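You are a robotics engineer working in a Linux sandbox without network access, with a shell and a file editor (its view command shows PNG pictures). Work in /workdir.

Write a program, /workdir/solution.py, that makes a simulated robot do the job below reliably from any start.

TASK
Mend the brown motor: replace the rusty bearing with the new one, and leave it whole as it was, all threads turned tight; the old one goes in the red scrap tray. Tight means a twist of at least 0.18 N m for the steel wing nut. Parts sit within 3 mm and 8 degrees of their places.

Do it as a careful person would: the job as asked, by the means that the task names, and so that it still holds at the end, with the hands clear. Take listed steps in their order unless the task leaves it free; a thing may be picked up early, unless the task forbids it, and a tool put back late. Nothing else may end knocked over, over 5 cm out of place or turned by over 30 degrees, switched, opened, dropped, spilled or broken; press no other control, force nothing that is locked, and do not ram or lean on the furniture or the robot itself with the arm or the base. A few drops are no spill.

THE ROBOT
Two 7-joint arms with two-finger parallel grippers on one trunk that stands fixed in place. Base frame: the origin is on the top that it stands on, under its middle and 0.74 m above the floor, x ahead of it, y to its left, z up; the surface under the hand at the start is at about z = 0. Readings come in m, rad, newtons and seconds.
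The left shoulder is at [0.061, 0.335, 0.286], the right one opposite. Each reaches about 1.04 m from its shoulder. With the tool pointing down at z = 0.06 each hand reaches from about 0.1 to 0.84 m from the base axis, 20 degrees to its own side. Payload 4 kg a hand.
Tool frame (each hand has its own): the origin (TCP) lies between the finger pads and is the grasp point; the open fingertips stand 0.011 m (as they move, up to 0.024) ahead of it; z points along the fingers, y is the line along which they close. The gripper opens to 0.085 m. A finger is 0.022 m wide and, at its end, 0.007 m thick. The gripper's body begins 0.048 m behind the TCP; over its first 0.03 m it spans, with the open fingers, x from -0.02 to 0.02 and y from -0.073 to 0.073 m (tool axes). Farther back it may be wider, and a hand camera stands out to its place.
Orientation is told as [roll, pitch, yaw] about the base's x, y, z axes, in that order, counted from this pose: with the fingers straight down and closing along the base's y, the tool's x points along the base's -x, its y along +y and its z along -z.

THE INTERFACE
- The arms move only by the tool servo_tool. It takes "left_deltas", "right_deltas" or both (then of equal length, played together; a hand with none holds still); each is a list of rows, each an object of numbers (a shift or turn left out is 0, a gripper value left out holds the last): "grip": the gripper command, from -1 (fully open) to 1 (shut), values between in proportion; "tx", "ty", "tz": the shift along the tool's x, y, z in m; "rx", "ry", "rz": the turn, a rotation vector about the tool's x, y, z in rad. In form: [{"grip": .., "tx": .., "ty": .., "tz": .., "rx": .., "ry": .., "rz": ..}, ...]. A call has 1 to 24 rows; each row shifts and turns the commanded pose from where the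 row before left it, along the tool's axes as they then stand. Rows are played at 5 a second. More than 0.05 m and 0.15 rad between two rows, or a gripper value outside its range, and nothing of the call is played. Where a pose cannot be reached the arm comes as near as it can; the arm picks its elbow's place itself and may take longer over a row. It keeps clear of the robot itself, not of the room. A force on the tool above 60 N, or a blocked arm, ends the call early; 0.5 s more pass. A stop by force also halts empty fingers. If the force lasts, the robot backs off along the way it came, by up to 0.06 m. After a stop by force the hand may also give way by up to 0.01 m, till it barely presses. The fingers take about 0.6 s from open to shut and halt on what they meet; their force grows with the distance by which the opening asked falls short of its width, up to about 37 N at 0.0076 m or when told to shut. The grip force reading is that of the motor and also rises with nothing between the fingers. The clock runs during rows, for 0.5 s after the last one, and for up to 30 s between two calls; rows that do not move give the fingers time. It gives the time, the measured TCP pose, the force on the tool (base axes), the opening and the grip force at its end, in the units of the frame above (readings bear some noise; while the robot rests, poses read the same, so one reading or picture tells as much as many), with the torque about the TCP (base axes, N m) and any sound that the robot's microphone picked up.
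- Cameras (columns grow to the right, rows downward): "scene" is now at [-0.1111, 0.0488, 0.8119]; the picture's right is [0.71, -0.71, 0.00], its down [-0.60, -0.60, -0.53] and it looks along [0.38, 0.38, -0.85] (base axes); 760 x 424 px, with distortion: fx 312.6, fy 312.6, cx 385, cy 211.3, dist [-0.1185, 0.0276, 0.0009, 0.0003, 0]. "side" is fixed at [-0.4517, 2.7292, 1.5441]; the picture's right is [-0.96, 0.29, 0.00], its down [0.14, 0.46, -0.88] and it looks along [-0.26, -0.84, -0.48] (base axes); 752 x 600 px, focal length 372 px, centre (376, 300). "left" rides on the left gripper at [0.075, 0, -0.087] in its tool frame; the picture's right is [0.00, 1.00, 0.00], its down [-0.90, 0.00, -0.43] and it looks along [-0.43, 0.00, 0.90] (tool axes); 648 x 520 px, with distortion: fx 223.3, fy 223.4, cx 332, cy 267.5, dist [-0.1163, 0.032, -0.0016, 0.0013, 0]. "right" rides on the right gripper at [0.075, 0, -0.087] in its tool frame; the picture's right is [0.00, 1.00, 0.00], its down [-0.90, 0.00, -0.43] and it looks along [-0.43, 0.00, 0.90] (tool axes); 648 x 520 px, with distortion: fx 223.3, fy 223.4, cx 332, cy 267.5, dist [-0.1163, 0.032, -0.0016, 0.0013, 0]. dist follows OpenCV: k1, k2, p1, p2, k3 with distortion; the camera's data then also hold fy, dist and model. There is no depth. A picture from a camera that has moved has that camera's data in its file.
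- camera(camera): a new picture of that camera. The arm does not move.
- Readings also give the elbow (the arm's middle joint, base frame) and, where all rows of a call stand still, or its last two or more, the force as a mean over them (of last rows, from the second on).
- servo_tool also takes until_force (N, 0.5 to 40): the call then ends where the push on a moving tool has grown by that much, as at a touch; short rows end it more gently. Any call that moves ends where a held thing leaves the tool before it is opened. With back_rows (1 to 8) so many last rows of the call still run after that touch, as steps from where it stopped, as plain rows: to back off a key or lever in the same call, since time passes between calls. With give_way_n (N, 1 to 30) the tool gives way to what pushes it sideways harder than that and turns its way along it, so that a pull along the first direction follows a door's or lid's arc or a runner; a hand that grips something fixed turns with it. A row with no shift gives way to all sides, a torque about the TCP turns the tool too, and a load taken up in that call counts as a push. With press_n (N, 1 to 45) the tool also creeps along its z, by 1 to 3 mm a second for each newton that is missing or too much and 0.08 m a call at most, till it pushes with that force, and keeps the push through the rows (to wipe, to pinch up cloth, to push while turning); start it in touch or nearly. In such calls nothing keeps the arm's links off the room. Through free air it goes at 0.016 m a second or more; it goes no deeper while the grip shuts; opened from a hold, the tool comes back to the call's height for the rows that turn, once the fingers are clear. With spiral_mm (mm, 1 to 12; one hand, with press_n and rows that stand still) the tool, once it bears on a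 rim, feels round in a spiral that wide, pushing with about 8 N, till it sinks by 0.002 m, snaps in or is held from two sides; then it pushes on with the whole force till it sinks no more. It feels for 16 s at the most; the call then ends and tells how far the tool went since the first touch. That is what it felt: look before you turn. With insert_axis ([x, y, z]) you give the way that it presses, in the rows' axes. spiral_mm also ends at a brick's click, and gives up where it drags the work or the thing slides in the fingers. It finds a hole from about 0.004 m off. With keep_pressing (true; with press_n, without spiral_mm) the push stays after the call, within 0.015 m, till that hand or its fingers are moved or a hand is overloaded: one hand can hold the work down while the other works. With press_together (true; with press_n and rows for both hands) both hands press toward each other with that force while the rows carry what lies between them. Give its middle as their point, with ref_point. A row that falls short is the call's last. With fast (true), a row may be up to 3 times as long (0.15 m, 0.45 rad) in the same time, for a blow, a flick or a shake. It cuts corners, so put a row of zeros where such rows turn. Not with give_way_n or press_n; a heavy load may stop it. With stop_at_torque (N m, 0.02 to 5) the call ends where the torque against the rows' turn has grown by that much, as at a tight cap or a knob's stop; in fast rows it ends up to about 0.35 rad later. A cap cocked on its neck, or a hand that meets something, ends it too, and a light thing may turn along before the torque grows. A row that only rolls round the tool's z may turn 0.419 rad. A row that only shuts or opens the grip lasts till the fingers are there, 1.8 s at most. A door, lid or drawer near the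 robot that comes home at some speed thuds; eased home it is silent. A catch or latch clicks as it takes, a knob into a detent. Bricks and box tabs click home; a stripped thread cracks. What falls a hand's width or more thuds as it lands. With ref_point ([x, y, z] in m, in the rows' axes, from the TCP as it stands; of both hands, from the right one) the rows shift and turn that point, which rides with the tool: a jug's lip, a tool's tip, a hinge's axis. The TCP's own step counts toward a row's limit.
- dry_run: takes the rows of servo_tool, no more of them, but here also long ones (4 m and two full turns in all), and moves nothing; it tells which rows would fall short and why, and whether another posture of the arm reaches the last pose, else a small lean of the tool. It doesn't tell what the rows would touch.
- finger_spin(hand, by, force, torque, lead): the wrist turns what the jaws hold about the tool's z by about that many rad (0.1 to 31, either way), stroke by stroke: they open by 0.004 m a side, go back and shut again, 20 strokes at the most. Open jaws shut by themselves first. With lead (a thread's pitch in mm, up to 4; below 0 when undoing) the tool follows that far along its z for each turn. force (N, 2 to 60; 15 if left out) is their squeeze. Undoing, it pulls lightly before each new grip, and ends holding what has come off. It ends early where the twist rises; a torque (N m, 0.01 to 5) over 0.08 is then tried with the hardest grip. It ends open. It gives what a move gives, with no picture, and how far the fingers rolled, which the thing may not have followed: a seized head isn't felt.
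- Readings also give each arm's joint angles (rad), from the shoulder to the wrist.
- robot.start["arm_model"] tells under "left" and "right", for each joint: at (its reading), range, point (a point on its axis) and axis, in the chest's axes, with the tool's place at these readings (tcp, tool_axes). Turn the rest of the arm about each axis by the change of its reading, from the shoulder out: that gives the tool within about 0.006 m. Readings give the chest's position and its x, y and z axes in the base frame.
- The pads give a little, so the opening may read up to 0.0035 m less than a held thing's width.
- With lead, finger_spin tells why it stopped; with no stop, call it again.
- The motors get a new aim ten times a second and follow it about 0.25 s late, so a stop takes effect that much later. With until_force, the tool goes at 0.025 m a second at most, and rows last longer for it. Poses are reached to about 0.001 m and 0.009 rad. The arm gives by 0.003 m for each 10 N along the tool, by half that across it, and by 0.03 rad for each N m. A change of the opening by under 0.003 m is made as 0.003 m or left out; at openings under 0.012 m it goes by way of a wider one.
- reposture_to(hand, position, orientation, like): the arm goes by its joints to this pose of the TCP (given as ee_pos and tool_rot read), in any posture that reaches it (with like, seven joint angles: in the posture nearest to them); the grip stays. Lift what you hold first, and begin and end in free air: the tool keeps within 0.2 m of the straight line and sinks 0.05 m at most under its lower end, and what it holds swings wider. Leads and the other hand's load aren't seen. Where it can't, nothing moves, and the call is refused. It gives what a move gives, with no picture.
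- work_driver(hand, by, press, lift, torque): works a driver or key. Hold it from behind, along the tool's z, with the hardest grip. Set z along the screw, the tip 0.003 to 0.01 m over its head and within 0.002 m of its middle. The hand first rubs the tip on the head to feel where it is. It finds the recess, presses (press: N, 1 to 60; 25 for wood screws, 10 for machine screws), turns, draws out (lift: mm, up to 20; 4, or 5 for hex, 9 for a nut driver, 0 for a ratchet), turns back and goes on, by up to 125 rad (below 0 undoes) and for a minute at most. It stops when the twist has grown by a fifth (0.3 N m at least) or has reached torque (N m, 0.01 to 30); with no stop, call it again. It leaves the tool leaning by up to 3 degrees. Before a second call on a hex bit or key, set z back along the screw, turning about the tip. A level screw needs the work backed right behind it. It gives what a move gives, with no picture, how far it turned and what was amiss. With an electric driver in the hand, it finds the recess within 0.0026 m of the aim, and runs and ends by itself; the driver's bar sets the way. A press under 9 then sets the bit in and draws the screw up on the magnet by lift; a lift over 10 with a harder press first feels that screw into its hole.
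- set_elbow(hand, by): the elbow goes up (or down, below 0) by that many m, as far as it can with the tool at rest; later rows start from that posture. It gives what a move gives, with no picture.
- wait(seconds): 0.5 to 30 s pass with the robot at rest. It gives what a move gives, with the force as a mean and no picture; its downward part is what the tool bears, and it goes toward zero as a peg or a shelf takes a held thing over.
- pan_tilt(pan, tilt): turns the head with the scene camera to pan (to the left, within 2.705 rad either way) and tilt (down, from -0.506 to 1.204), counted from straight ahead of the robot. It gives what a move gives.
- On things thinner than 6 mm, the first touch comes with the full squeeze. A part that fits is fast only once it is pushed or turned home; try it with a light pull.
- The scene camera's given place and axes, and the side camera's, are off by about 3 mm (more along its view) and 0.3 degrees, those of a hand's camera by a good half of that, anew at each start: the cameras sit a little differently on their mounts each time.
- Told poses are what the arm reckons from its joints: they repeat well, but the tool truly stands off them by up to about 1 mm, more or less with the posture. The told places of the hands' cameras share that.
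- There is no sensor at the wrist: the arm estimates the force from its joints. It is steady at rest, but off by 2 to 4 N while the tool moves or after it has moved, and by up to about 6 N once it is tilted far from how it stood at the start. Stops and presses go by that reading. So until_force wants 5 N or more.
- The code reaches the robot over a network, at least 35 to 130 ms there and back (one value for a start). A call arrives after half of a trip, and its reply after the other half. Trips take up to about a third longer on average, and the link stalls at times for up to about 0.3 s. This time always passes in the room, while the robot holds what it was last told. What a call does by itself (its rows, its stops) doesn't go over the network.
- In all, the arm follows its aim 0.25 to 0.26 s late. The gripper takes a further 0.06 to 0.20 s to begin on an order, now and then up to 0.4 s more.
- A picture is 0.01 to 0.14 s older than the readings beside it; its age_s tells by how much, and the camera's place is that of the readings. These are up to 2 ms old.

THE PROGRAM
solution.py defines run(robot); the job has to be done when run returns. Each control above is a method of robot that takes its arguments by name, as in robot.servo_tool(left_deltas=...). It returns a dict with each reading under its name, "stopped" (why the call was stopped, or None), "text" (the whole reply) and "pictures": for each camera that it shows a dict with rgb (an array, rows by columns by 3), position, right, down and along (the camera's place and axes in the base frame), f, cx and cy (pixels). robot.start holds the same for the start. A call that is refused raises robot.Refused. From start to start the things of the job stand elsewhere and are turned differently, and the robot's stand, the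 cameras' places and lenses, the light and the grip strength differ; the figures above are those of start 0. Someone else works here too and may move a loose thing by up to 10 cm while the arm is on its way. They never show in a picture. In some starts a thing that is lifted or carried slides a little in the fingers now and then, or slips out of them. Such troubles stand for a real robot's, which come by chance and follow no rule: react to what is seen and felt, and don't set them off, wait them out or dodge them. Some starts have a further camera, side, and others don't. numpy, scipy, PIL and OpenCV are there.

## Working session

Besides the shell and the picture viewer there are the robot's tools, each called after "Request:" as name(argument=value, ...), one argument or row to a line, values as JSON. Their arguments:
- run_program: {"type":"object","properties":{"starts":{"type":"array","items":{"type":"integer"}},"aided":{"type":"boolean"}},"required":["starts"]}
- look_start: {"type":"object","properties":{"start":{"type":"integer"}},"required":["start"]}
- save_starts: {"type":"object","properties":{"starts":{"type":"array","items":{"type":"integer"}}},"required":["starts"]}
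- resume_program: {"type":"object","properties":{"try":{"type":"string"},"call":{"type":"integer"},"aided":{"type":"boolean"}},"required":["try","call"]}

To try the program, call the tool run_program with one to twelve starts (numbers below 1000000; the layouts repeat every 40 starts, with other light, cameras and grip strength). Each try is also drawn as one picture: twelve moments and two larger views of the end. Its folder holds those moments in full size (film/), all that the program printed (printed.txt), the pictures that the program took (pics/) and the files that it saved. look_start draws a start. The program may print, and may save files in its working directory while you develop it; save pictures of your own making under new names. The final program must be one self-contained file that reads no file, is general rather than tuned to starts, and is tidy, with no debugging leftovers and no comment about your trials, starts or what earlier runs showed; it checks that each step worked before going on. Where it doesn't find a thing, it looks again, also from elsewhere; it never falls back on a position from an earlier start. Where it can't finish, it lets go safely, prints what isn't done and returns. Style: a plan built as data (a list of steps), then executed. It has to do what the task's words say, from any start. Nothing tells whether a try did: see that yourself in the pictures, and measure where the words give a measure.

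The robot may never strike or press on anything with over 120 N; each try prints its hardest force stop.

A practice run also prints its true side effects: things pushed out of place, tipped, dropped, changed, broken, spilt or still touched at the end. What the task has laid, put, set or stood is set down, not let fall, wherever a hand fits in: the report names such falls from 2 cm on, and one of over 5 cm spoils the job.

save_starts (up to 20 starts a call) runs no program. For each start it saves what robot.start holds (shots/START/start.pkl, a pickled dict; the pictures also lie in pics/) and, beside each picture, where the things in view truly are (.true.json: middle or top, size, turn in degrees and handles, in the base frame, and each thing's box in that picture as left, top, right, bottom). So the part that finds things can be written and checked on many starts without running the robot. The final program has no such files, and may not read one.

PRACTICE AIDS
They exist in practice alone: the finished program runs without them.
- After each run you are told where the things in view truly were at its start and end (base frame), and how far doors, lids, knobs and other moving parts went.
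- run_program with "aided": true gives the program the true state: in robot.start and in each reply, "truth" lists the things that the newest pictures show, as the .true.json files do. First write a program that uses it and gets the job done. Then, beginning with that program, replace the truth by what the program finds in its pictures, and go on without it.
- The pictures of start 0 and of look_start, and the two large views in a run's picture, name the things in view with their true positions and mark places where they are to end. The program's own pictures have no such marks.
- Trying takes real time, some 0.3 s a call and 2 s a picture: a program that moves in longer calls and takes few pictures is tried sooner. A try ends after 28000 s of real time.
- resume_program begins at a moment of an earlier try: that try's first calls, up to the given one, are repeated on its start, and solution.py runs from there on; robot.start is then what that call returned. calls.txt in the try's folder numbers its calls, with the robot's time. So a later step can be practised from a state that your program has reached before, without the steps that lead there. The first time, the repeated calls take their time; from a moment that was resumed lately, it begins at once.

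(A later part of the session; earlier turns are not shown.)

```bash
cd /workdir && sed -n 717,1150p solution.py
```

```text
class Job:
    def __init__(self, robot):
        self.hand = Hand(robot)
        self.parts = {name: Part(name, kind) for name, kind in PARTS.items()}
        self.home = self.hand.easy_yaw      # the yaw with the wrist in the middle of its range
        self.motor = self.board = self.tray = self.stud_angle = self.cover_spot = None
        self.load = None                    # the part in the hand
        self.load_pose = None               # its foot and axis in the tool frame
        self.least_opening = None           # under which the fingers have lost it
        self.drift = np.zeros(3)            # by which the last stroke on a nut drew the hand aside
        self.given = np.zeros(3)            # by which the hand has followed such drifts on this nut

    # ---- moving

    @property
    def hang(self):
        """How far the lowest point of hand and load lies under the TCP."""
        return self.load_pose.foot[2] if self.load else Hand.FINGER_TIP

    def wrist_allows(self, yaw):
        """The nearest to a yaw that the wrist can turn."""
        return np.clip(nearest_alike(yaw, self.home, 2 * np.pi), self.home - WRIST_SWING, self.home + WRIST_SWING)

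    def on_motor(self, foot):
        return apart(foot, self.motor) < MOTOR_RADIUS and foot[2] > BOARD_TOP + 0.025

    def by_flange(self, part, foot):
        """Whether a part lies under the motor's flange, or too near it for upright fingers."""
        return (part.kind is not COVER and not self.on_motor(foot)
                and apart(foot, self.motor) < MOTOR_RADIUS + max(part.kind.radius, 0.018))

    def clear_heights(self, path):
        """The TCP heights at which hand and load pass over everything along a path."""
        if self.motor is None:
            return path[:, 2]
        things = [Part("motor", MOTOR, self.motor)] + [
            part for part in self.parts.values() if part is not self.load and part.foot is not None]
        moving = self.hand.outline + ([(self.load.kind.radius, self.hang)] if self.load else [])
        heights = np.full(len(path), TRAY_RIM + self.hang)
        for thing in things:
            for (radius, top), (reach, hang) in product(thing.kind.outline, moving):
                near = apart(path, thing.foot) < radius + reach + 0.006
                near = np.convolve(near, np.ones(3))[1:-1] > 0
                heights[near] = np.maximum(heights[near], thing.foot[2] + top + radius * np.sin(thing.tilt) + hang)
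        return np.maximum(path[:, 2], heights + 0.011)

    def travel(self, goal, yaw, axes=None):
        """Rise clear, turn, pass over what is in the way, and come down to the goal."""
        hand = self.hand
        if hand.wound_up:
            hand.unwind(self.home)
        spacing = 0.02 if self.load else 0.035
        path = np.linspace(hand.aim, goal, 2 + int(apart(hand.place, goal) / spacing))
        path[:, 2] = self.clear_heights(path)
        hand.rise_to(path[0, 2], 0.012 if self.load else Hand.ROW_SHIFT)
        self.check_load()
        if abs(yaw - hand.yaw) > 0.4:
            hand.turn_to(yaw)
        axes = hand.axes_for(goal, yaw) if axes is None else axes
        poses = [(point, hand.axes_for(point, yaw)) for point in path[1:]] + [(goal, axes)]
        hand.go(hand.rows_through(poses, 0.025 if self.load else Hand.ROW_SHIFT) + [{}, {}])
        self.check_load()
        return axes

    def check_load(self):
        if self.load:
            self.load.foot = self.hand.place + self.hand.axes @ self.load_pose.foot
            if self.hand.opening < self.least_opening:
                part, self.load = self.load, None
                part.turn += self.hand.yaw
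                self.hand.wait(1.5)
                raise Setback(f"the {part.name} slipped out")

    def open_up(self):
        """Let go of the load where it stands, and rise clear of it."""
        self.check_load()
        part, self.load = self.load, None
        part.turn += self.hand.yaw
        self.hand.grip(max(part.kind.gap, self.hand.opening + 0.011))
        self.hand.rise_to(self.hand.place[2] + 0.03, 0.015)

    # ---- looking

    def look_down(self, point, height=LOOK_HEIGHT):
        """A view from straight above the point."""
        place = at_height(point, height) + polar(Hand.CAMERA_OUT, self.home)
        self.travel(at_height(place, self.clear_heights(place[None])[0]), self.home)
        view = self.hand.view()
        if self.board:
            view.motor = self.motor
            self.board.update(view)
        return view

    def survey_points(self):
        return [self.board.point(along, BOARD_MIDDLE[1]) for along in (-0.16, 0.16)]

    def look_over_board(self):
        for point in self.survey_points():
            self.look_down(point, SURVEY_HEIGHT)

    def stud(self, index):
        return self.motor + polar(STUD_CIRCLE, self.stud_angle + index * THIRD)

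    def measure_motor(self, view):
        """The motor stands loose and may have been nudged, with all that is on it: find its axis again."""
        cover = self.parts["cover"]
        kind = COVER if cover is not self.load and self.seated(cover) else MOTOR
        rough = best_match([view], kind.bands, kind.face, at_height(self.motor, kind.seat), 0.02, 0.001)
        pose = fit_edges([view], kind.edges, rough, 2)
        if pose.score < 0.3:
            raise Setback("the motor is not to be seen where it was")
        shift = at_height(pose.foot, 0) - self.motor
        for part in self.parts.values():
            if part.foot is not None and self.on_motor(part.foot):
                part.foot = part.foot + shift
        self.motor = self.motor + shift

    def measure_studs(self, view, bands, height):
        angle, clearness = threefold_angle(view, bands, at_height(self.motor, height))
        if clearness < 0.1:
            raise Setback("the studs are not to be seen")
        self.stud_angle = nearest_alike(angle, self.stud_angle or angle, THIRD)

    def seated(self, part):
        return (apart(part.foot, self.motor) < 0.004) and abs(part.foot[2] - part.kind.seat) < 0.003

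    def may_lie(self, part, feet):
        """Where a part can be: on or beside the board, on the motor or on the shaft's end, but not in another."""
        off_axis, height = apart(feet, self.motor), feet[..., 2]
        on_top = off_axis < np.where(height > SHAFT_TOP - 0.02, 0.015, MOTOR_RADIUS)
        on_top &= off_axis > (0.06 if part.kind is NUT else -1)
        able = np.where(height > BOARD_TOP + 0.02, on_top, off_axis > 0.078) & (self.board.inset(feet) > -0.04)
        for other in self.parts.values():
            if other is not part and other.foot is not None and apart(other.foot, self.motor) > 0.01:
                able &= apart(feet, other.foot) > min(other.kind.radius, 0.055)
        return able

    def vantage(self, part, foot):
        """Where to look down from: straight above a part, unless the flange may hide it."""
        return foot + 0.1 * way(self.motor, foot) if self.by_flange(part, foot) else foot

    def likely_spots(self, part, view, span, bands, heights):
        """The places in a view where bands fit, the best first."""
        given = []

        def allowed(feet):
            return np.all([self.may_lie(part, feet)] + [apart(feet, foot) > part.kind.radius for foot in given], 0)

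        while bands:
            spot = best_match([view], bands, part.kind.face, view.place, span, 0.001, heights, allowed=allowed)
            if spot.score < 0.6 * CLEAR_BANDS:
                return
            given.append(spot.foot)
            yield spot

    def find_by_rings(self, part, view, span):
        """The pose of a round part that stands about upright; or None."""
        kind = part.kind
        heights = {BOARD_TOP, MOTOR.seat, STUD_TOP, kind.seat, kind.entry - 0.004}
        spots = islice(self.likely_spots(part, view, span, kind.bands, heights), 1 if kind is COVER else 3)
        return next(filter(None, (self.confirm_rings(part, view, spot) for spot in spots)), None)

    def confirm_rings(self, part, view, pose):
        """A likely pose, measured from two sides; or None if the part is not there."""
        kind = part.kind
        vantage = self.vantage(part, pose.foot)
        views = [view if apart(view.place, vantage) < 0.03 else self.look_down(vantage)]
        views.append(self.look_down(vantage + polar(0.28 * (pose.foot[2] - views[0].place[2]), self.home)))
        step = 0.001 if kind is COVER else 0.0004
        pose = best_match(views, kind.bands, kind.face, pose.foot, 0.025, 2.5 * step,
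                          np.arange(0.001, max(kind.seat, STUD_TOP, pose.foot[2]) + 0.01, 0.004))
        middle = pose.foot
        for axes in ([UP] + leaning_axes((0.25, 0.5) if kind in (NEW_BEARING, CANOPY) else (), 8), None):
            pose = best_match(views, kind.bands, kind.face, middle, 0.004, step,
                              middle[2] + np.arange(-0.003, 0.0031, 0.001 if axes is None else 0.003),
                              axes or [pose.axis])
            middle = pose.foot + kind.face * (pose.axis - UP)
        if pose.score < CLEAR_BANDS:
            return None
        if kind.edges:
            pose = fit_edges(views, kind.edges, pose, 5)
            if pose.score < 0.45:
                return None
        return self.at_rest(part, pose)

    def find_leaning(self, part, view, span):
        """The pose of the cover where it has come to lean on something; or None."""
        pose = match_leaning([view], part.kind, view.place, span)
        if pose.score < CLEAR_BANDS:
            return None
        views = [self.look_down(pose.foot + polar(out, self.home), SURVEY_HEIGHT) for out in (0.04, -0.04)]
        pose = fit_edges(views, part.kind.edges, match_leaning(views, part.kind, pose.foot, 0.04), 5)
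        return self.at_rest(part, pose) if pose.score > 0.45 else None

    def shape_in(self, view, part, near, span):
        """A part's pose by its shape, with allowance for what the flange hides and for the paler table."""
        pose = fit_shape(view, part.kind, near, span)
        shown = 0.7 if self.by_flange(part, pose.foot) else 0.85 if self.board.inset(pose.foot) < 0 else 1.0
        return pose._replace(score=pose.score / shown)

    def shape_guesses(self, part, view, span):
        """The places in a view where a part's shape shows best."""
        kind = part.kind
        blob = (Band(kind.shape.feature, 0, 0.55 * kind.radius, 1),
                Band(kind.shape.feature, 1.15 * kind.radius, 1.4 * kind.radius, -1))
        # No shape stands out against the inside of the open motor.
        heights = (BOARD_TOP, NUT.seat) if self.seated(self.parts["cover"]) else (BOARD_TOP,)
        guesses = [self.shape_in(view, part, spot.foot, 0.008)
                   for spot in islice(self.likely_spots(part, view, span, blob, heights), 5)]
        guesses = [guess for guess in guesses if guess.score > 0.8 * CLEAR_SHAPE]
        guesses.sort(key=lambda guess: (part.foot is None or apart(guess.foot, part.foot) > 0.015, -guess.score))
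        return [shape_middle(kind, guess) for guess in guesses[:2]]

    def find_by_shape(self, part, view, span):
        """The pose of a part that stands or lies in any way; or None."""
        for middle in self.shape_guesses(part, view, span):
            for _ in range(3):
                if not self.on_motor(middle):
                    middle[2] = self.floor_at(middle)
                vantage = self.vantage(part, middle)
                view = view if apart(view.place, vantage) < 0.006 else self.look_down(vantage)
                pose = self.shape_in(view, part, middle, 0.02)
                before, middle = middle, shape_middle(part.kind, pose)
                if pose.score < 0.8 * CLEAR_SHAPE or apart(before, middle) < 0.004:
                    break
            if pose.score > CLEAR_SHAPE and self.may_lie(part, middle):
                return pose
        return None

    def floor_at(self, point, overhang=0.003):
        """The height of what is under a point."""
        if self.on_motor(point):
            return STATOR_TOP if apart(point, self.motor) < STATOR_RADIUS + 0.005 else MOTOR.seat
        if self.tray is not None and apart(point, self.tray) < TRAY_SIDE / 2:
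            return TRAY_FLOOR
        return BOARD_TOP if self.board.inset(point) > -overhang else 0.0

    def at_rest(self, part, pose):
        """The pose of a part that lies about flat on something whose height is known."""
        on_axis = apart(pose.foot, self.motor) < 0.004
        floor = part.kind.seat if on_axis else BOARD_TOP
        doubt = 0.0025 if part.kind.edges else 0.01
        if abs(pose.foot[2] - floor) < doubt and tilt_of(pose.axis) < (3 if on_axis else 1) * LEVEL:
            return Pose(at_height(pose.foot + part.kind.face * pose.axis, floor), UP, pose.score)
        return pose

    def locate(self, part):
        """Find a part: first where it was last, then all over the board."""
        outlooks = [(self.vantage(part, part.foot), LOOK_HEIGHT, 0.12)] if part.foot is not None else []
        outlooks += [(point, SURVEY_HEIGHT, 0.22) for point in self.survey_points()]
        outlooks += [(self.board.point(along, across), LOOK_HEIGHT, 0.15)
                     for along in (-0.15, 0.0, 0.2) for across in (0.12, -0.12)]
        find_fallen = self.find_leaning if part.kind is COVER else self.find_by_shape
        for point, height, span in outlooks:
            view = self.look_down(point, height)
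            pose = self.find_by_rings(part, view, span) or find_fallen(part, view, span)
            if pose:
                part.foot, part.tilt = pose.foot, tilt_of(pose.axis)
                return pose
        raise Setback(f"the {part.name} is not to be found")

    def locate_tray(self):
        outlooks = [(self.tray, 0.2)] if self.tray is not None else []
        for point, height in outlooks + [(point, SURVEY_HEIGHT) for point in self.survey_points()]:
            view = self.look_down(point, height)
            self.tray = find_tray(view, view.place, 0.3)
            if self.tray is not None:
                return view
        raise Setback("the red tray is not to be found")

    def inspect_load(self):
        """See how the load sits in the fingers; tell whether it is level with the tool."""
        hand, kind = self.hand, self.load.kind
        view = hand.view()
        view.shows_hand = True
        foot, axis = hand.place + hand.axes @ self.load_pose.foot, hand.axes @ self.load_pose.axis
        rough = best_match([view], kind.bands, kind.face, foot, 0.012, 0.0006,
                           foot[2] + np.arange(-0.012, 0.0061, 0.002), [axis])
        pose = fit_edges([view], kind.edges, rough, 5)
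        if pose.score < 0.3:
            return view, False
        self.load_pose = Pose(hand.axes.T @ (pose.foot - hand.place), hand.axes.T @ pose.axis, pose.score)
        return view, tilt_of(-self.load_pose.axis) < LEVEL

    # ---- taking and laying down

    def discs(self, but):
        """Centres and radii of the motor and of the parts other than this one."""
        return [(self.motor, MOTOR_RADIUS + 0.005)] + [
            (part.foot, part.kind.radius) for part in self.parts.values()
            if part is not but and part.foot is not None]

    def free_spot(self, part, reserved=()):
        """A bare place on the board for a part, near where it is and easy to reach."""
        board, kind = self.board, part.kind
        points = board.points
        room = board.room(self.discs(part) + list(reserved))
        margin = 0.004 if kind is COVER else max(0.03, kind.gap / 2 + 0.02 - kind.radius)
        spare = room - kind.radius - margin
        inset = board.inset(points) - (0.7 * kind.radius if kind is COVER else kind.radius + 0.03)
        reach = apart(points, self.hand.shoulder)
        merit = (np.minimum(spare, 0.02) + 0.4 * np.minimum(inset, 0.03) + 0.15 * np.minimum(inset, 0.09)
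                 + 5 * np.minimum(spare, 0) + 3 * np.minimum(inset, 0) - 0.1 * apart(points, part.foot)
                 - 3 * np.maximum(0.31 - reach, 0) - 1.5 * np.maximum(reach - 0.67, 0))
        index = np.unravel_index(merit.argmax(), merit.shape)
        if room[index] < kind.radius or inset[index] < -0.02:
            raise Setback(f"there is no room for the {part.name}")
        return points[index]

    def finger_room(self, part, foot, yaws, gap):
        """For each yaw, how near the open fingers come to a part's neighbours."""
        fingers = np.stack([foot + polar(side * (gap / 2 + out), yaws + np.pi / 2) + polar(along, yaws)
                            for side in (1, -1) for out in (0, 0.012, 0.025) for along in (-0.011, 0, 0.011)])
        if self.on_motor(foot):
            core = STATOR_RADIUS if apart(foot, self.motor) > 0.05 else 0.013
            posts = [(self.stud(index), 0.008) for index in range(3)]
            posts.append((self.motor, DOME_RADIUS if self.seated(self.parts["cover"]) else core))
            room = np.min([apart(fingers, centre) - radius for centre, radius in posts], 0)
        else:
            room = self.board.read(self.board.room(self.discs(part), (foot, part.kind.radius + 0.004)), fingers)
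        return np.minimum(room.min(0), 0.012)

    def roomiest_yaw(self, part, pose, gap):
        """The yaw that keeps the fingers off the neighbours, across a part's slope and away from grips that failed."""
        yaws = self.home + np.arange(-1.9, 1.91, 0.05)
        slope = np.abs(polar(1, yaws + np.pi / 2) @ pose.axis) * (tilt_of(pose.axis) > LEVEL)
        overhang = np.maximum(-self.board.inset(pose.foot - polar(Hand.CAMERA_OUT, yaws)), 0)
        failed = sum(np.cos(yaws - yaw) ** 16 for yaw in part.failed_yaws())
        return yaws[np.argmax(self.finger_room(part, pose.foot, yaws, gap) - 0.1 * slope - 0.03 * overhang
                              - 0.01 * failed - 0.001 * np.abs(yaws - self.home))]

    def grip_yaw(self, part, pose):
        if part.kind is NUT:
            return nearest_alike(pose.heading + np.pi / 2, self.home, np.pi)
        if part.kind is COVER and part.tilt > LEVEL:
            return nearest_alike(angle_of(pose.axis), self.home, np.pi)
        if part.kind is COVER or self.seated(part):
            return self.home
        return self.roomiest_yaw(part, pose, part.kind.gap)

    def close_on(self, part, pose, yaw):
        """Come down round a part and take hold of it; the hand leans as the cover does."""
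        hand, kind = self.hand, part.kind
        back = pose.axis if kind is COVER else UP
        place = pose.foot + kind.face / 2 * (pose.axis - back) + kind.hang * back
        lowest = self.floor_at(pose.foot, 0.017) + Hand.FINGER_TIP
        place[2] = max(place[2], OVER_FLANGE if kind is NUT and self.on_motor(pose.foot) else lowest)
        axes = hand.axes_for(place, yaw, -np.arcsin(polar(1, yaw) @ back))
        hand.grip(kind.gap)
        hand.settle(place + 0.025 * back, self.travel(place + 0.025 * back, yaw, axes))
        touched = hand.feel_toward(place, 0.004, force=8, within=0.003)
        if hand.place[2] > place[2] + 0.003:
            raise Setback(f"the fingers met something beside the {part.name}")
        if touched or hand.place[2] > place[2] + 0.0015:
            hand.rise_to(hand.place[2] + 0.003)
        else:
            hand.settle(place, axes)
        hand.grip(kind.squeeze)
        if abs(hand.opening - kind.width) > 0.004:
            hand.grip(kind.gap)
            raise Setback(f"the fingers missed the {part.name}")
        self.note_load(part, pose, kind.width - 0.005)

    def note_load(self, part, pose, least_opening):
        to_tool = self.hand.axes.T
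        self.load, self.least_opening = part, least_opening
        part.tilt, part.turn, part.failed_grips = 0.0, part.turn - self.hand.yaw, []
        self.load_pose = Pose(to_tool @ (pose.foot - self.hand.place) * [1, 0, 1], to_tool @ pose.axis, 0)

    def lift_off(self, part):
        """Lift the load a little. Where the fingertips bear on something, the first pull only eases them."""
        hand, height = self.hand, self.hand.place[2]
        for _ in range(3):
            hand.go([{"tz": -0.006}, {}])
            if hand.place[2] > height + 0.0025:
                return
            if hand.reading["left_ft_force"][2] < -6:
                break
        self.open_up()
        raise Setback(f"the {part.name} is held fast")

    def take(self, part):
        """Pick a part up, and draw it sideways if its rim would catch under the flange."""
        hand, pose = self.hand, self.make_ready(part)
        yaw = self.grip_yaw(part, pose)
        try:
            self.close_on(part, pose, yaw)
            self.lift_off(part)
        except Setback:
            part.failed_grips.append((pose.foot, yaw))
            raise
        under_flange = MOTOR_RADIUS + part.kind.radius + 0.006 - apart(pose.foot, self.motor)
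        if under_flange > 0 and pose.foot[2] < BOARD_TOP + 0.005:
            hand.go(hand.rows_through([(hand.aim + under_flange * way(self.motor, pose.foot), hand.aim_axes)], 0.005))

    def lay_down(self, spot, yaw):
        """Lower the load onto a spot without pressing on it, and let go."""
        hand, kind = self.hand, self.load.kind
        place = spot + self.hang * UP
        droop = kind.radius * np.sin(tilt_of(hand.axes_for(place, yaw) @ self.load_pose.axis))
        self.travel(place + (droop + 0.018) * UP, yaw, hand.axes_for(place, yaw))
        if apart(hand.place, place) > 0.006:
            raise Setback("the arm does not get to its place")
        hand.feel_down(place[2] + 0.0007, 0.002, within=droop + 0.004)
        self.check_load()
        if hand.place[2] > place[2] + droop + 0.014:
            raise Setback(f"the {self.load.name} does not come to rest on its spot")
        part = self.load
        self.open_up()
        part.foot = np.array(spot)

    def park(self):
        """Lay the load on the board, where one spot is kept for the cover."""
        if self.load.kind is COVER:
            return self.lay_down(self.cover_spot, self.home)
        kept = [(self.cover_spot, COVER.radius)] if self.on_motor(self.parts["cover"].foot) else []
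        self.lay_down(self.free_spot(self.load, kept), self.home)

    # ---- parts that lie awkwardly

    def make_ready(self, part):
        """Find a part, and see to it that it stands upright with room for the fingers."""
        for _ in range(7):
            pose = self.locate(part)
            if self.by_flange(part, pose.foot):
                self.draw_out(part, pose)
            elif part.tilt > FALLEN and self.neighbours(part):
                self.take_off(self.neighbours(part)[0].name)
            elif self.hemmed_in(part, pose):
                self.pinch(part, pose, self.roomiest_yaw(part, pose._replace(axis=UP), part.kind.shape.width + 0.012))
                self.lift_off(part)
                self.park()
            elif part.tilt > FALLEN:
                self.stand_up(part, pose)
```

```bash
cd /workdir && sed -n 1150,1568p solution.py
```

```text
                self.stand_up(part, pose)
            else:
                return pose
        raise Setback(f"the {part.name} cannot be got upright and in the open")

    def neighbours(self, part):
        """The small parts that stand on the board so near a fallen one that the fingers may meet them."""
        reach = part.kind.shape.width / 2 + 0.02
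        return [other for other in self.parts.values()
                if other.kind is not COVER and other.foot is not None and other.tilt < LEVEL
                and other.foot[2] < BOARD_TOP + 0.002 and apart(other.foot, part.foot) < reach + other.kind.radius]

    def hemmed_in(self, part, pose):
        """Whether the fingers cannot get at a fallen part's waist or a nut's hub, so that it has to be moved first."""
        failures = len(part.failed_yaws())
        if part.tilt > FALLEN:
            fingers = pose.foot + polar(part.kind.shape.width / 2 + 0.03, pose.heading + np.array([-1, 1]) * np.pi / 2)
            return failures > 0 or not self.on_motor(pose.foot) and apart(fingers, self.motor).min() < MOTOR_RADIUS
        return part.kind is NUT and (
            failures > 1 or self.finger_room(part, pose.foot, self.grip_yaw(part, pose), 0.012) <= 0)

    def pinch(self, part, pose, yaw, lean=0.0, aside=0.0):
        """Take a part by its waist with the corners of the fingertips, coming down aside of it if need be."""
        hand, kind = self.hand, part.kind
        floor = shape_middle(kind, pose)[2]
        waist = pose.foot + kind.shape.waist * pose.axis
        side = np.copysign(Hand.FINGER_WIDTH / 2, lean)
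        corner = at_height(waist - polar(side * (1 - abs(lean) / 0.7), yaw), max(floor - 0.0005, waist[2] - 0.012))
        axes = hand.axes_for(waist, yaw, lean, aside + 0.085 / hand.length * hand.back_for(yaw, lean))
        place = corner - axes @ [side, 0, hand.tip_at(kind.shape.width)]
        gap = kind.shape.width + 0.014
        part.failed_grips.append((pose.foot, yaw))      # till it is in the hand
        hand.grip(gap)
        start = place + aside - 0.06 * axes[:, 2]
        hand.settle(start, self.travel(start, yaw, axes))
        hand.feel_toward(place + aside - 0.008 * axes[:, 2], 0.005, force=8, within=0)
        if not hand.feel_toward(place + aside, 0.002, force=8, within=0.002):
            hand.feel_toward(place, 0.0015, force=7)
        hand.grip(kind.squeeze)
        if hand.opening < kind.squeeze + 0.002:
            hand.grip(gap)
            hand.play(hand.rows_through([(start, axes)], 0.015))
            raise Setback(f"the fingers missed the {part.name}")
        self.note_load(part, Pose(at_height(waist, floor), UP, 0), kind.squeeze + 0.002)

    def draw_out(self, part, pose):
        """Reach in under the flange, draw a part out and lay it in the open."""
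        hand, outward = self.hand, way(self.motor, pose.foot)
        yaw = nearest_alike(angle_of(outward), self.home, 2 * np.pi)
        if abs(yaw - self.home) > 2.2:
            yaw = nearest_alike(yaw, self.home, np.pi)
        way_out = (MOTOR_RADIUS + 0.015 - apart(pose.foot, self.motor)) * outward
        self.pinch(part, pose, yaw, -0.5 * polar(1, yaw) @ outward, way_out)
        lifted = hand.aim + 0.003 * UP
        clear = lifted + way_out + part.kind.radius * outward
        hand.go(hand.rows_through([(lifted, hand.aim_axes), (clear, hand.aim_axes)], 0.005))
        self.park()

    def tipping_room(self, room, spots, yaw, share):
        """What is to spare, of room and of reach, for the hand to lean both ways over spots.

        The fingers need bare board. The rest of the hand can pass over all but the motor and the cover's dome.
        """
        board, hand = self.board, self.hand
        line = np.stack([spots + polar(share * out, yaw) for out in np.linspace(-0.12, 0.15, 10)])
        bare = board.read(room, line) - 0.045
        spare = [2 * bare[3:6].min(0), 0.5 * bare.min(0), board.inset(line).min(0) + 0.03,
                 board.inset(spots) - 0.07, 4 * (apart(spots, self.motor) - MOTOR_RADIUS - 0.055),
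                 apart(line, self.motor).min(0) - MOTOR_RADIUS - 0.05,
                 apart(line, self.parts["cover"].foot).min(0) - DOME_RADIUS - 0.07]
        spare += [hand.spare_reach(spots + 0.03 * UP + hand.back_for(yaw, share * lean)) - 0.02
                  for lean in (TIP_IN, TIP_OUT)]
        return np.minimum(np.min(spare, 0), 0.02)

    def tipping_place(self, part, foot, own_yaws, share):
        """A spot and a yaw for tipping a part: its own, if those will do."""
        hand, spots = self.hand, self.board.points[::5, ::5].reshape(-1, 3)
        self.look_over_board()
        room = self.board.room(self.discs(part), but=(foot, part.kind.radius + 0.015))
        choices = [(self.tipping_room(room, foot, yaw, share) + 0.025, foot, yaw)
                   for yaw in own_yaws if abs(yaw - self.home) < 1.8]
        for yaw in self.home + np.arange(-1.6, 1.61, 0.2):
            merit = self.tipping_room(room, spots, yaw, share) - 0.02 * apart(spots, foot)
            choices.append((merit.max(), spots[merit.argmax()], yaw))
        for merit, spot, yaw in sorted(choices, key=lambda choice: -choice[0]):
            low = at_height(spot, BOARD_TOP + 0.02)
            leans = [hand.axes_for(low, yaw, share * lean) for lean in (0, TIP_IN, TIP_OUT)]
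            poses = [(low - back * axes[:, 2], axes) for axes in leans for back in (0.07, 0)]
            if merit > -0.03 and hand.reaches(poses):
                return spot, yaw
        raise Setback(f"there is no room to stand the {part.name} up")

    def stand_up(self, part, pose):
        """Tip a fallen part toward upright, or first carry it to where there is room for that."""
        hand, shape = self.hand, part.kind.shape
        period = np.pi if shape.reversible else 2 * np.pi
        share = TOPPLE_SHARE if shape.reversible else min(tilt_of(pose.axis) / (TIP_IN - TIP_OUT), 1)
        own_yaw = nearest_alike(pose.heading + np.pi, self.home, period)
        upside_down = tilt_of(pose.axis) > np.pi - LEVEL
        own_yaws = own_yaw + (np.arange(-np.pi, np.pi, 0.2) if upside_down else period * np.array([-1, 0, 1]))
        spot, yaw = self.tipping_place(part, pose.foot, own_yaws, share)
        if spot is not pose.foot:
            flip = np.pi * (abs(own_yaw - self.home) > WRIST_SWING)
            self.pinch(part, pose, self.wrist_allows(own_yaw + flip))
            return self.lay_down(spot, self.wrist_allows(yaw + flip))
        self.pinch(part, pose, yaw, share * TIP_IN)
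        hand.rise_to(BOARD_TOP + 0.06, 0.012)
        hand.settle(hand.aim, hand.axes_for(hand.aim, yaw, share * TIP_OUT))
        if not hand.feel_down(BOARD_TOP + 0.01, 0.002, within=0):
            raise Setback(f"the {part.name} does not come down on the board")
        self.open_up()

    # ---- the steps

    def survey(self):
        """Find the motor, calibrate the camera on it, and find the board's outline."""
        hand = self.hand
        start = hand.place
        for shift in [np.zeros(3)] + list(polar(0.15, self.home + np.pi + np.array([0, 1.3, -1.3]))):
            self.travel(at_height(start + shift, max(start[2], 0.3)), self.home)
            view = hand.view()
            self.motor, gains = find_motor(view, view.place, 0.35)
            if self.motor is not None:
                break
        else:
            raise Setback("the motor is not to be found")
        hand.gains = hand.gains * gains
        views = [self.look_down(self.motor, 0.3)]
        self.home = hand.middle_yaw
        for turn in (-2.35, -0.8, 0.8, 2.35):
            self.travel(at_height(self.motor, LOOK_HEIGHT), self.home + turn)
            views.append(hand.view())
        views.append(self.look_down(self.motor))
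        mount, self.motor, miss = fit_mount(views, at_height(self.motor, COVER.seat), hand.mount)
        if miss > 0.6:
            raise Setback("the views of the motor do not agree")
        hand.mount = mount
        self.board = Board(self.motor, views)
        self.measure_studs(views[-1], STUD_OR_NUT_BANDS, NUT.seat + NUT.face)
        for part in self.parts.values():
            if part.kind is not NEW_BEARING:
                part.foot = at_height(self.motor, part.kind.seat)
        for index, name in enumerate(NUT_NAMES):
            self.parts[name].foot = at_height(self.stud(index), NUT.seat)

    def look_for(self, name):
        self.locate(self.parts[name])

    def map_board(self):
        self.look_over_board()
        self.cover_spot = self.free_spot(self.parts["cover"])

    def clear_cover_spot(self):
        for part in self.parts.values():
            if part.foot is not None and apart(part.foot, self.cover_spot) < COVER.radius + part.kind.radius:
                self.take_off(part.name)
        self.map_board()

    def take_off(self, name):
        part = self.parts[name]
        self.take(part)
        self.park()
        if self.on_motor(self.locate(part).foot):
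            raise Setback(f"the {name} is still on the motor")

    def seen_in_tray(self, part):
        view = self.locate_tray()
        seen = best_match([view], part.kind.bands, part.kind.face, self.tray, TRAY_SIDE / 2, 0.001,
                          allowed=lambda feet: apart(feet, self.tray) < TRAY_SIDE / 2)
        if seen.score > CLEAR_BANDS:
            part.foot = seen.foot
        return seen.score > CLEAR_BANDS

    def scrap(self, name):
        part = self.parts[name]
        if self.seen_in_tray(part) and part.failed_grips:
            return      # it has slipped into the tray, and the fingers find no room round it
        self.take(part)
        outward = way(self.hand.shoulder, self.tray)
        self.lay_down(self.tray + 0.008 * outward, nearest_alike(angle_of(outward), self.home, np.pi))

    def check_tray(self, name):
        if not self.seen_in_tray(self.parts[name]):
            self.scrap(name)
            raise Setback(f"the {name} was not to be seen in the tray")

    def take_level(self, part):
        """Take a part; if it leans in the fingers, lay it flat and take it again."""
        for _ in range(3):
            self.take(part)
            self.hand.rise_to(self.hand.place[2] + 0.02, 0.012)
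            if self.inspect_load()[1]:
                return
            self.park()
        raise Setback(f"the {part.name} does not sit level in the fingers")

    def hold_over_shaft(self, yaw):
        """Bring the load's bore over the shaft and the cover's holes over the studs."""
        hand, kind = self.hand, self.load.kind
        high = at_height(self.motor, SHAFT_TOP + 0.012 + self.hang)
        self.travel(high, yaw)
        view, level = self.inspect_load()
        if not level:
            raise Setback(f"the {self.load.name} has shifted in the fingers")
        if kind is COVER:
            foot, axis = hand.place + hand.axes @ self.load_pose.foot, hand.axes @ self.load_pose.axis
            holes, clearness = threefold_angle(view, HOLE_BANDS, foot + 0.0015 * axis, axis)
            if clearness < 0.05:
                raise Setback("the cover's holes are not to be seen")
            yaw = hand.yaw + nearest_alike(self.stud_angle - holes, 0, THIRD)
        else:
            self.measure_motor(view)
        axes = hand.axes_for(high, yaw)
        for height in (SHAFT_TOP + 0.012, kind.entry + 0.006):
            hand.settle(at_height(self.motor, height) - axes @ self.load_pose.foot, axes)

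    def slide_home(self):
        """Lower the load along the shaft onto its seat, feeling for the way where it catches."""
        hand, kind = self.hand, self.load.kind
        yaw, nudges = hand.yaw, [0.012, -0.012, 0.024, -0.024, 0.038, -0.038]
        stages = [(kind.entry - 0.006, 0.002), (max(kind.seat, STUD_TOP) + 0.005, 0.005), (kind.seat - 0.008, 0.002)]
        for _ in range(9):
            for height, step in stages:
                if hand.place[2] > height + self.hang + 0.001 and hand.feel_down(height + self.hang, step):
                    break
            self.check_load()
            foot = self.load.foot[2]
            if foot < kind.seat + 0.003:
                return
            if kind is COVER and abs(foot - STUD_TOP) < 0.004:
                if not nudges:
                    break
                hand.rise_to(STUD_TOP + 0.004 + self.hang)
                place = at_height(self.motor, STUD_TOP + 0.004)
                axes = hand.axes_for(hand.place, yaw + nudges.pop(0))
                hand.settle(place - axes @ self.load_pose.foot, axes)
            else:
                hand.feel_round()
                self.check_load()
                if self.load.foot[2] > foot - 0.002:
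                    break
        raise Setback(f"the {self.load.name} does not go down onto its seat")

    def put_on(self, name):
        part = self.parts[name]
        if self.seated_as_seen(part):
            return
        if part.kind is COVER and part.foot[2] > BOARD_TOP + 0.005:
            self.take_off(name)
        view = self.look_down(self.motor)
        self.measure_motor(view)
        if part.kind is COVER:
            self.measure_studs(view, STUD_BANDS, STUD_TOP - 0.003)
        self.take_level(part)
        self.hold_over_shaft(self.wrist_allows(-part.turn))
        self.slide_home()
        self.open_up()
        if not self.seated_as_seen(part):
            raise Setback(f"the {name} is not on its seat")

    def seated_as_seen(self, part):
        self.locate(part)
        return self.seated(part)

    def look_at_stud(self, nut):
        """A view from straight above a nut's stud, and the nut's pose if it sits on it."""
        view = self.look_down(self.motor)
        self.measure_motor(view)
        self.measure_studs(view, STUD_OR_NUT_BANDS, NUT.seat + NUT.face)
        height = np.clip(nut.foot[2], NUT.seat, NUT.seat + THREAD_LENGTH)
        stud = at_height(self.stud(NUT_NAMES.index(nut.name)), height)
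        view = self.look_down(stud)
        pose = fit_shape(view, NUT, stud, 0.006, tilts=[0])
        return view, pose if pose.score > CLEAR_SHAPE and apart(pose.foot, stud) < 0.004 else None

    def grip_nut_on_stud(self, nut):
        """Take hold of a nut on its stud; give the yaw halfway through its strokes, or None if it is not there."""
        _, pose = self.look_at_stud(nut)
        if not pose:
            return None
        # The strokes end where the fingers open along the cover's dome, not toward it.
        easy, along_dome = self.hand.middle_yaw, angle_of(way(self.motor, pose.foot)) + np.pi / 2
        middle = np.clip(nearest_alike(along_dome, easy, np.pi), easy - 1, easy + 1)
        nut.foot = at_height(pose.foot, NUT.seat)       # should this grip miss, the next goes deeper
        self.close_on(nut, pose, nearest_alike(pose.heading + np.pi / 2, middle, np.pi))
        nut.foot, self.load, self.given = pose.foot, None, np.zeros(3)
        return middle

    def stroke(self, nut, turn, step=Hand.ROW_ROLL, **options):
        """Turn the held nut, counter-clockwise for a turn over zero; tell whether that was stopped."""
        hand, place, yaw = self.hand, self.hand.place, self.hand.yaw
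        stopped = hand.play(hand.roll_rows(turn, step), **options)
        self.drift = at_height(hand.place - place, 0)
        nut.foot[2] += THREAD_PITCH * (hand.yaw - yaw) / (2 * np.pi)
        if abs(hand.opening - NUT.width) > 0.004:
            raise Setback(f"the fingers lost the {nut.name}")
        return stopped

    def regrip(self, nut, turn):
        """Go back over the wings and take hold anew, nearer to where the stud drew the hand."""
        hand, lift, eased = self.hand, 0.0205, 0.003
        height = max(min(nut.foot[2], NUT.seat + THREAD_LENGTH) + NUT.hang, OVER_FLANGE)
        before, self.given = self.given, np.clip(self.given + self.drift / 2, -0.0012, 0.0012)
        along, across, _ = (hand.axes.T @ (self.given - before)).tolist()
        up = [hand.grip_row(NUT.gap), {"tx": along, "ty": across, "tz": -lift}]
        down = [{"tz": float(lift + hand.aim[2] - height - 2 * eased)}, {"tz": eased}, {"tz": eased}, {}]
        hand.go(up + hand.roll_rows(turn) + down + [hand.grip_row(0)])

    def comes_free(self, nut):
        """Try a nut that is near the end of its thread with a short pull; if it follows, it is the load."""
        hand, height, pull = self.hand, self.hand.place[2], 0.004
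        if nut.foot[2] < NUT.seat + 0.8 * THREAD_LENGTH:
            return False
        hand.go([{"tz": -pull}, {}])
        if hand.place[2] < height + 0.0025:
            hand.go([{"tz": pull}])
            return False
        self.note_load(nut, Pose(hand.place - (height - NUT.seat - THREAD_LENGTH) * UP, UP, 0), NUT.width / 2)
        return True

    def unscrew(self, name):
        hand, nut = self.hand, self.parts[name]
        middle = self.grip_nut_on_stud(nut)
        if middle is None:
            return self.take_off_stray(nut)
        for strokes in range(17):
            if self.comes_free(nut):
                return self.park()
            if strokes:
                self.regrip(nut, -np.pi)
            if self.stroke(nut, middle + np.pi / 2 - hand.yaw):
                raise Setback(hand.reading["stopped"])
        raise Setback(f"the {name} does not come off")

    def take_off_stray(self, nut):
        foot = self.locate(nut).foot
        if self.on_motor(foot):
            if apart(foot, self.stud(NUT_NAMES.index(nut.name))) < 0.004:
                raise Setback(f"the {nut.name} is still on its stud")
            self.take(nut)
            self.park()

    def set_on_stud(self, name):
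        hand, nut = self.hand, self.parts[name]
        view, pose = self.look_at_stud(nut)
        if pose:
            nut.foot = at_height(pose.foot, NUT.seat + THREAD_LENGTH)
            return
        stud = best_match([view], STUD_BANDS, 0, at_height(self.stud(NUT_NAMES.index(name)), STUD_TOP), 0.004, 0.0001)
        if stud.score < 0.06:
            raise Setback(f"the stud of the {name} is not to be seen")
        self.take(nut)
        axes = self.travel(stud.foot + (0.01 + self.hang) * UP, hand.yaw)
        for along, across in NUT_TRIES:
            hand.settle(stud.foot + 0.003 * UP + axes @ ([along, across, 0] - self.load_pose.foot), axes)
            hand.feel_down(NUT.seat + THREAD_LENGTH - 0.004 + self.hang, 0.0015, force=5)
            self.check_load()
            if abs(nut.foot[2] - NUT.seat - THREAD_LENGTH) < 0.003:
                self.open_up()
                nut.foot = at_height(stud.foot, NUT.seat + THREAD_LENGTH)
                return
            hand.rise_to(STUD_TOP + 0.003 + self.hang)
        raise Setback(f"the {name} does not go onto its stud")

    def tighten(self, name):
        hand, nut = self.hand, self.parts[name]
        middle = self.grip_nut_on_stud(nut)
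        if middle is None:
            self.set_on_stud(name)
            raise Setback(f"the {name} was not on its stud")
        end = middle - np.pi / 2
        for _ in range(26):
            step = Hand.ROW_ROLL if nut.foot[2] > NUT.seat + 0.001 else 0.14
            if self.stroke(nut, end - hand.yaw, step, stop_at_torque=0.33) or hand.twist > TIGHT_TWIST:
                if self.pull_tight(nut):
                    break
            if hand.yaw < end + 0.1:
                self.regrip(nut, np.pi)
        else:
            raise Setback(f"the {name} does not get tight")
        hand.grip(NUT.gap)
        hand.rise_to(hand.place[2] + 0.03, 0.015)
        if nut.foot[2] > NUT.seat + 0.0012:
            raise Setback(f"the {name} jams before it is down")
        nut.foot[2] = NUT.seat

    def pull_tight(self, nut):
        """Turn on in small steps till several readings agree that the nut is tight."""
        twists = [self.hand.twist]
        while len(twists) < 15 and self.hand.wrist < WRIST_SWING + 0.15:
            self.stroke(nut, -0.06)
            twists.append(self.hand.twist)
            if len(twists) >= 3 and np.mean(twists[-3:]) > TIGHT_TWIST:
                return True
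            if len(twists) >= 5 and np.mean(twists) < 0.1:
                break
        return False

    def recover(self):
        """Get back to an empty hand, clear of the work."""
        hand = self.hand
        hand.wait(0.5)
        self.check_load()
        if self.load:
            self.park()
        elif hand.place[2] < LOOK_HEIGHT:
            hand.grip(min(hand.opening + 0.012, Hand.FULL_OPENING))
            hand.go([{"tz": -0.0125}] * 4)
            hand.rise_to(LOOK_HEIGHT, 0.02)

    def withdraw(self):
        """Set down whatever is still held, and raise the hand clear."""
        hand = self.hand
        if self.load:
            hand.feel_down(self.hang - 0.005, 0.003, within=0)
            hand.play([hand.grip_row(max(self.load.kind.gap, hand.opening + 0.011))])
        hand.play(hand.rows_to_height(max(hand.aim[2], SURVEY_HEIGHT), 0.02))
```

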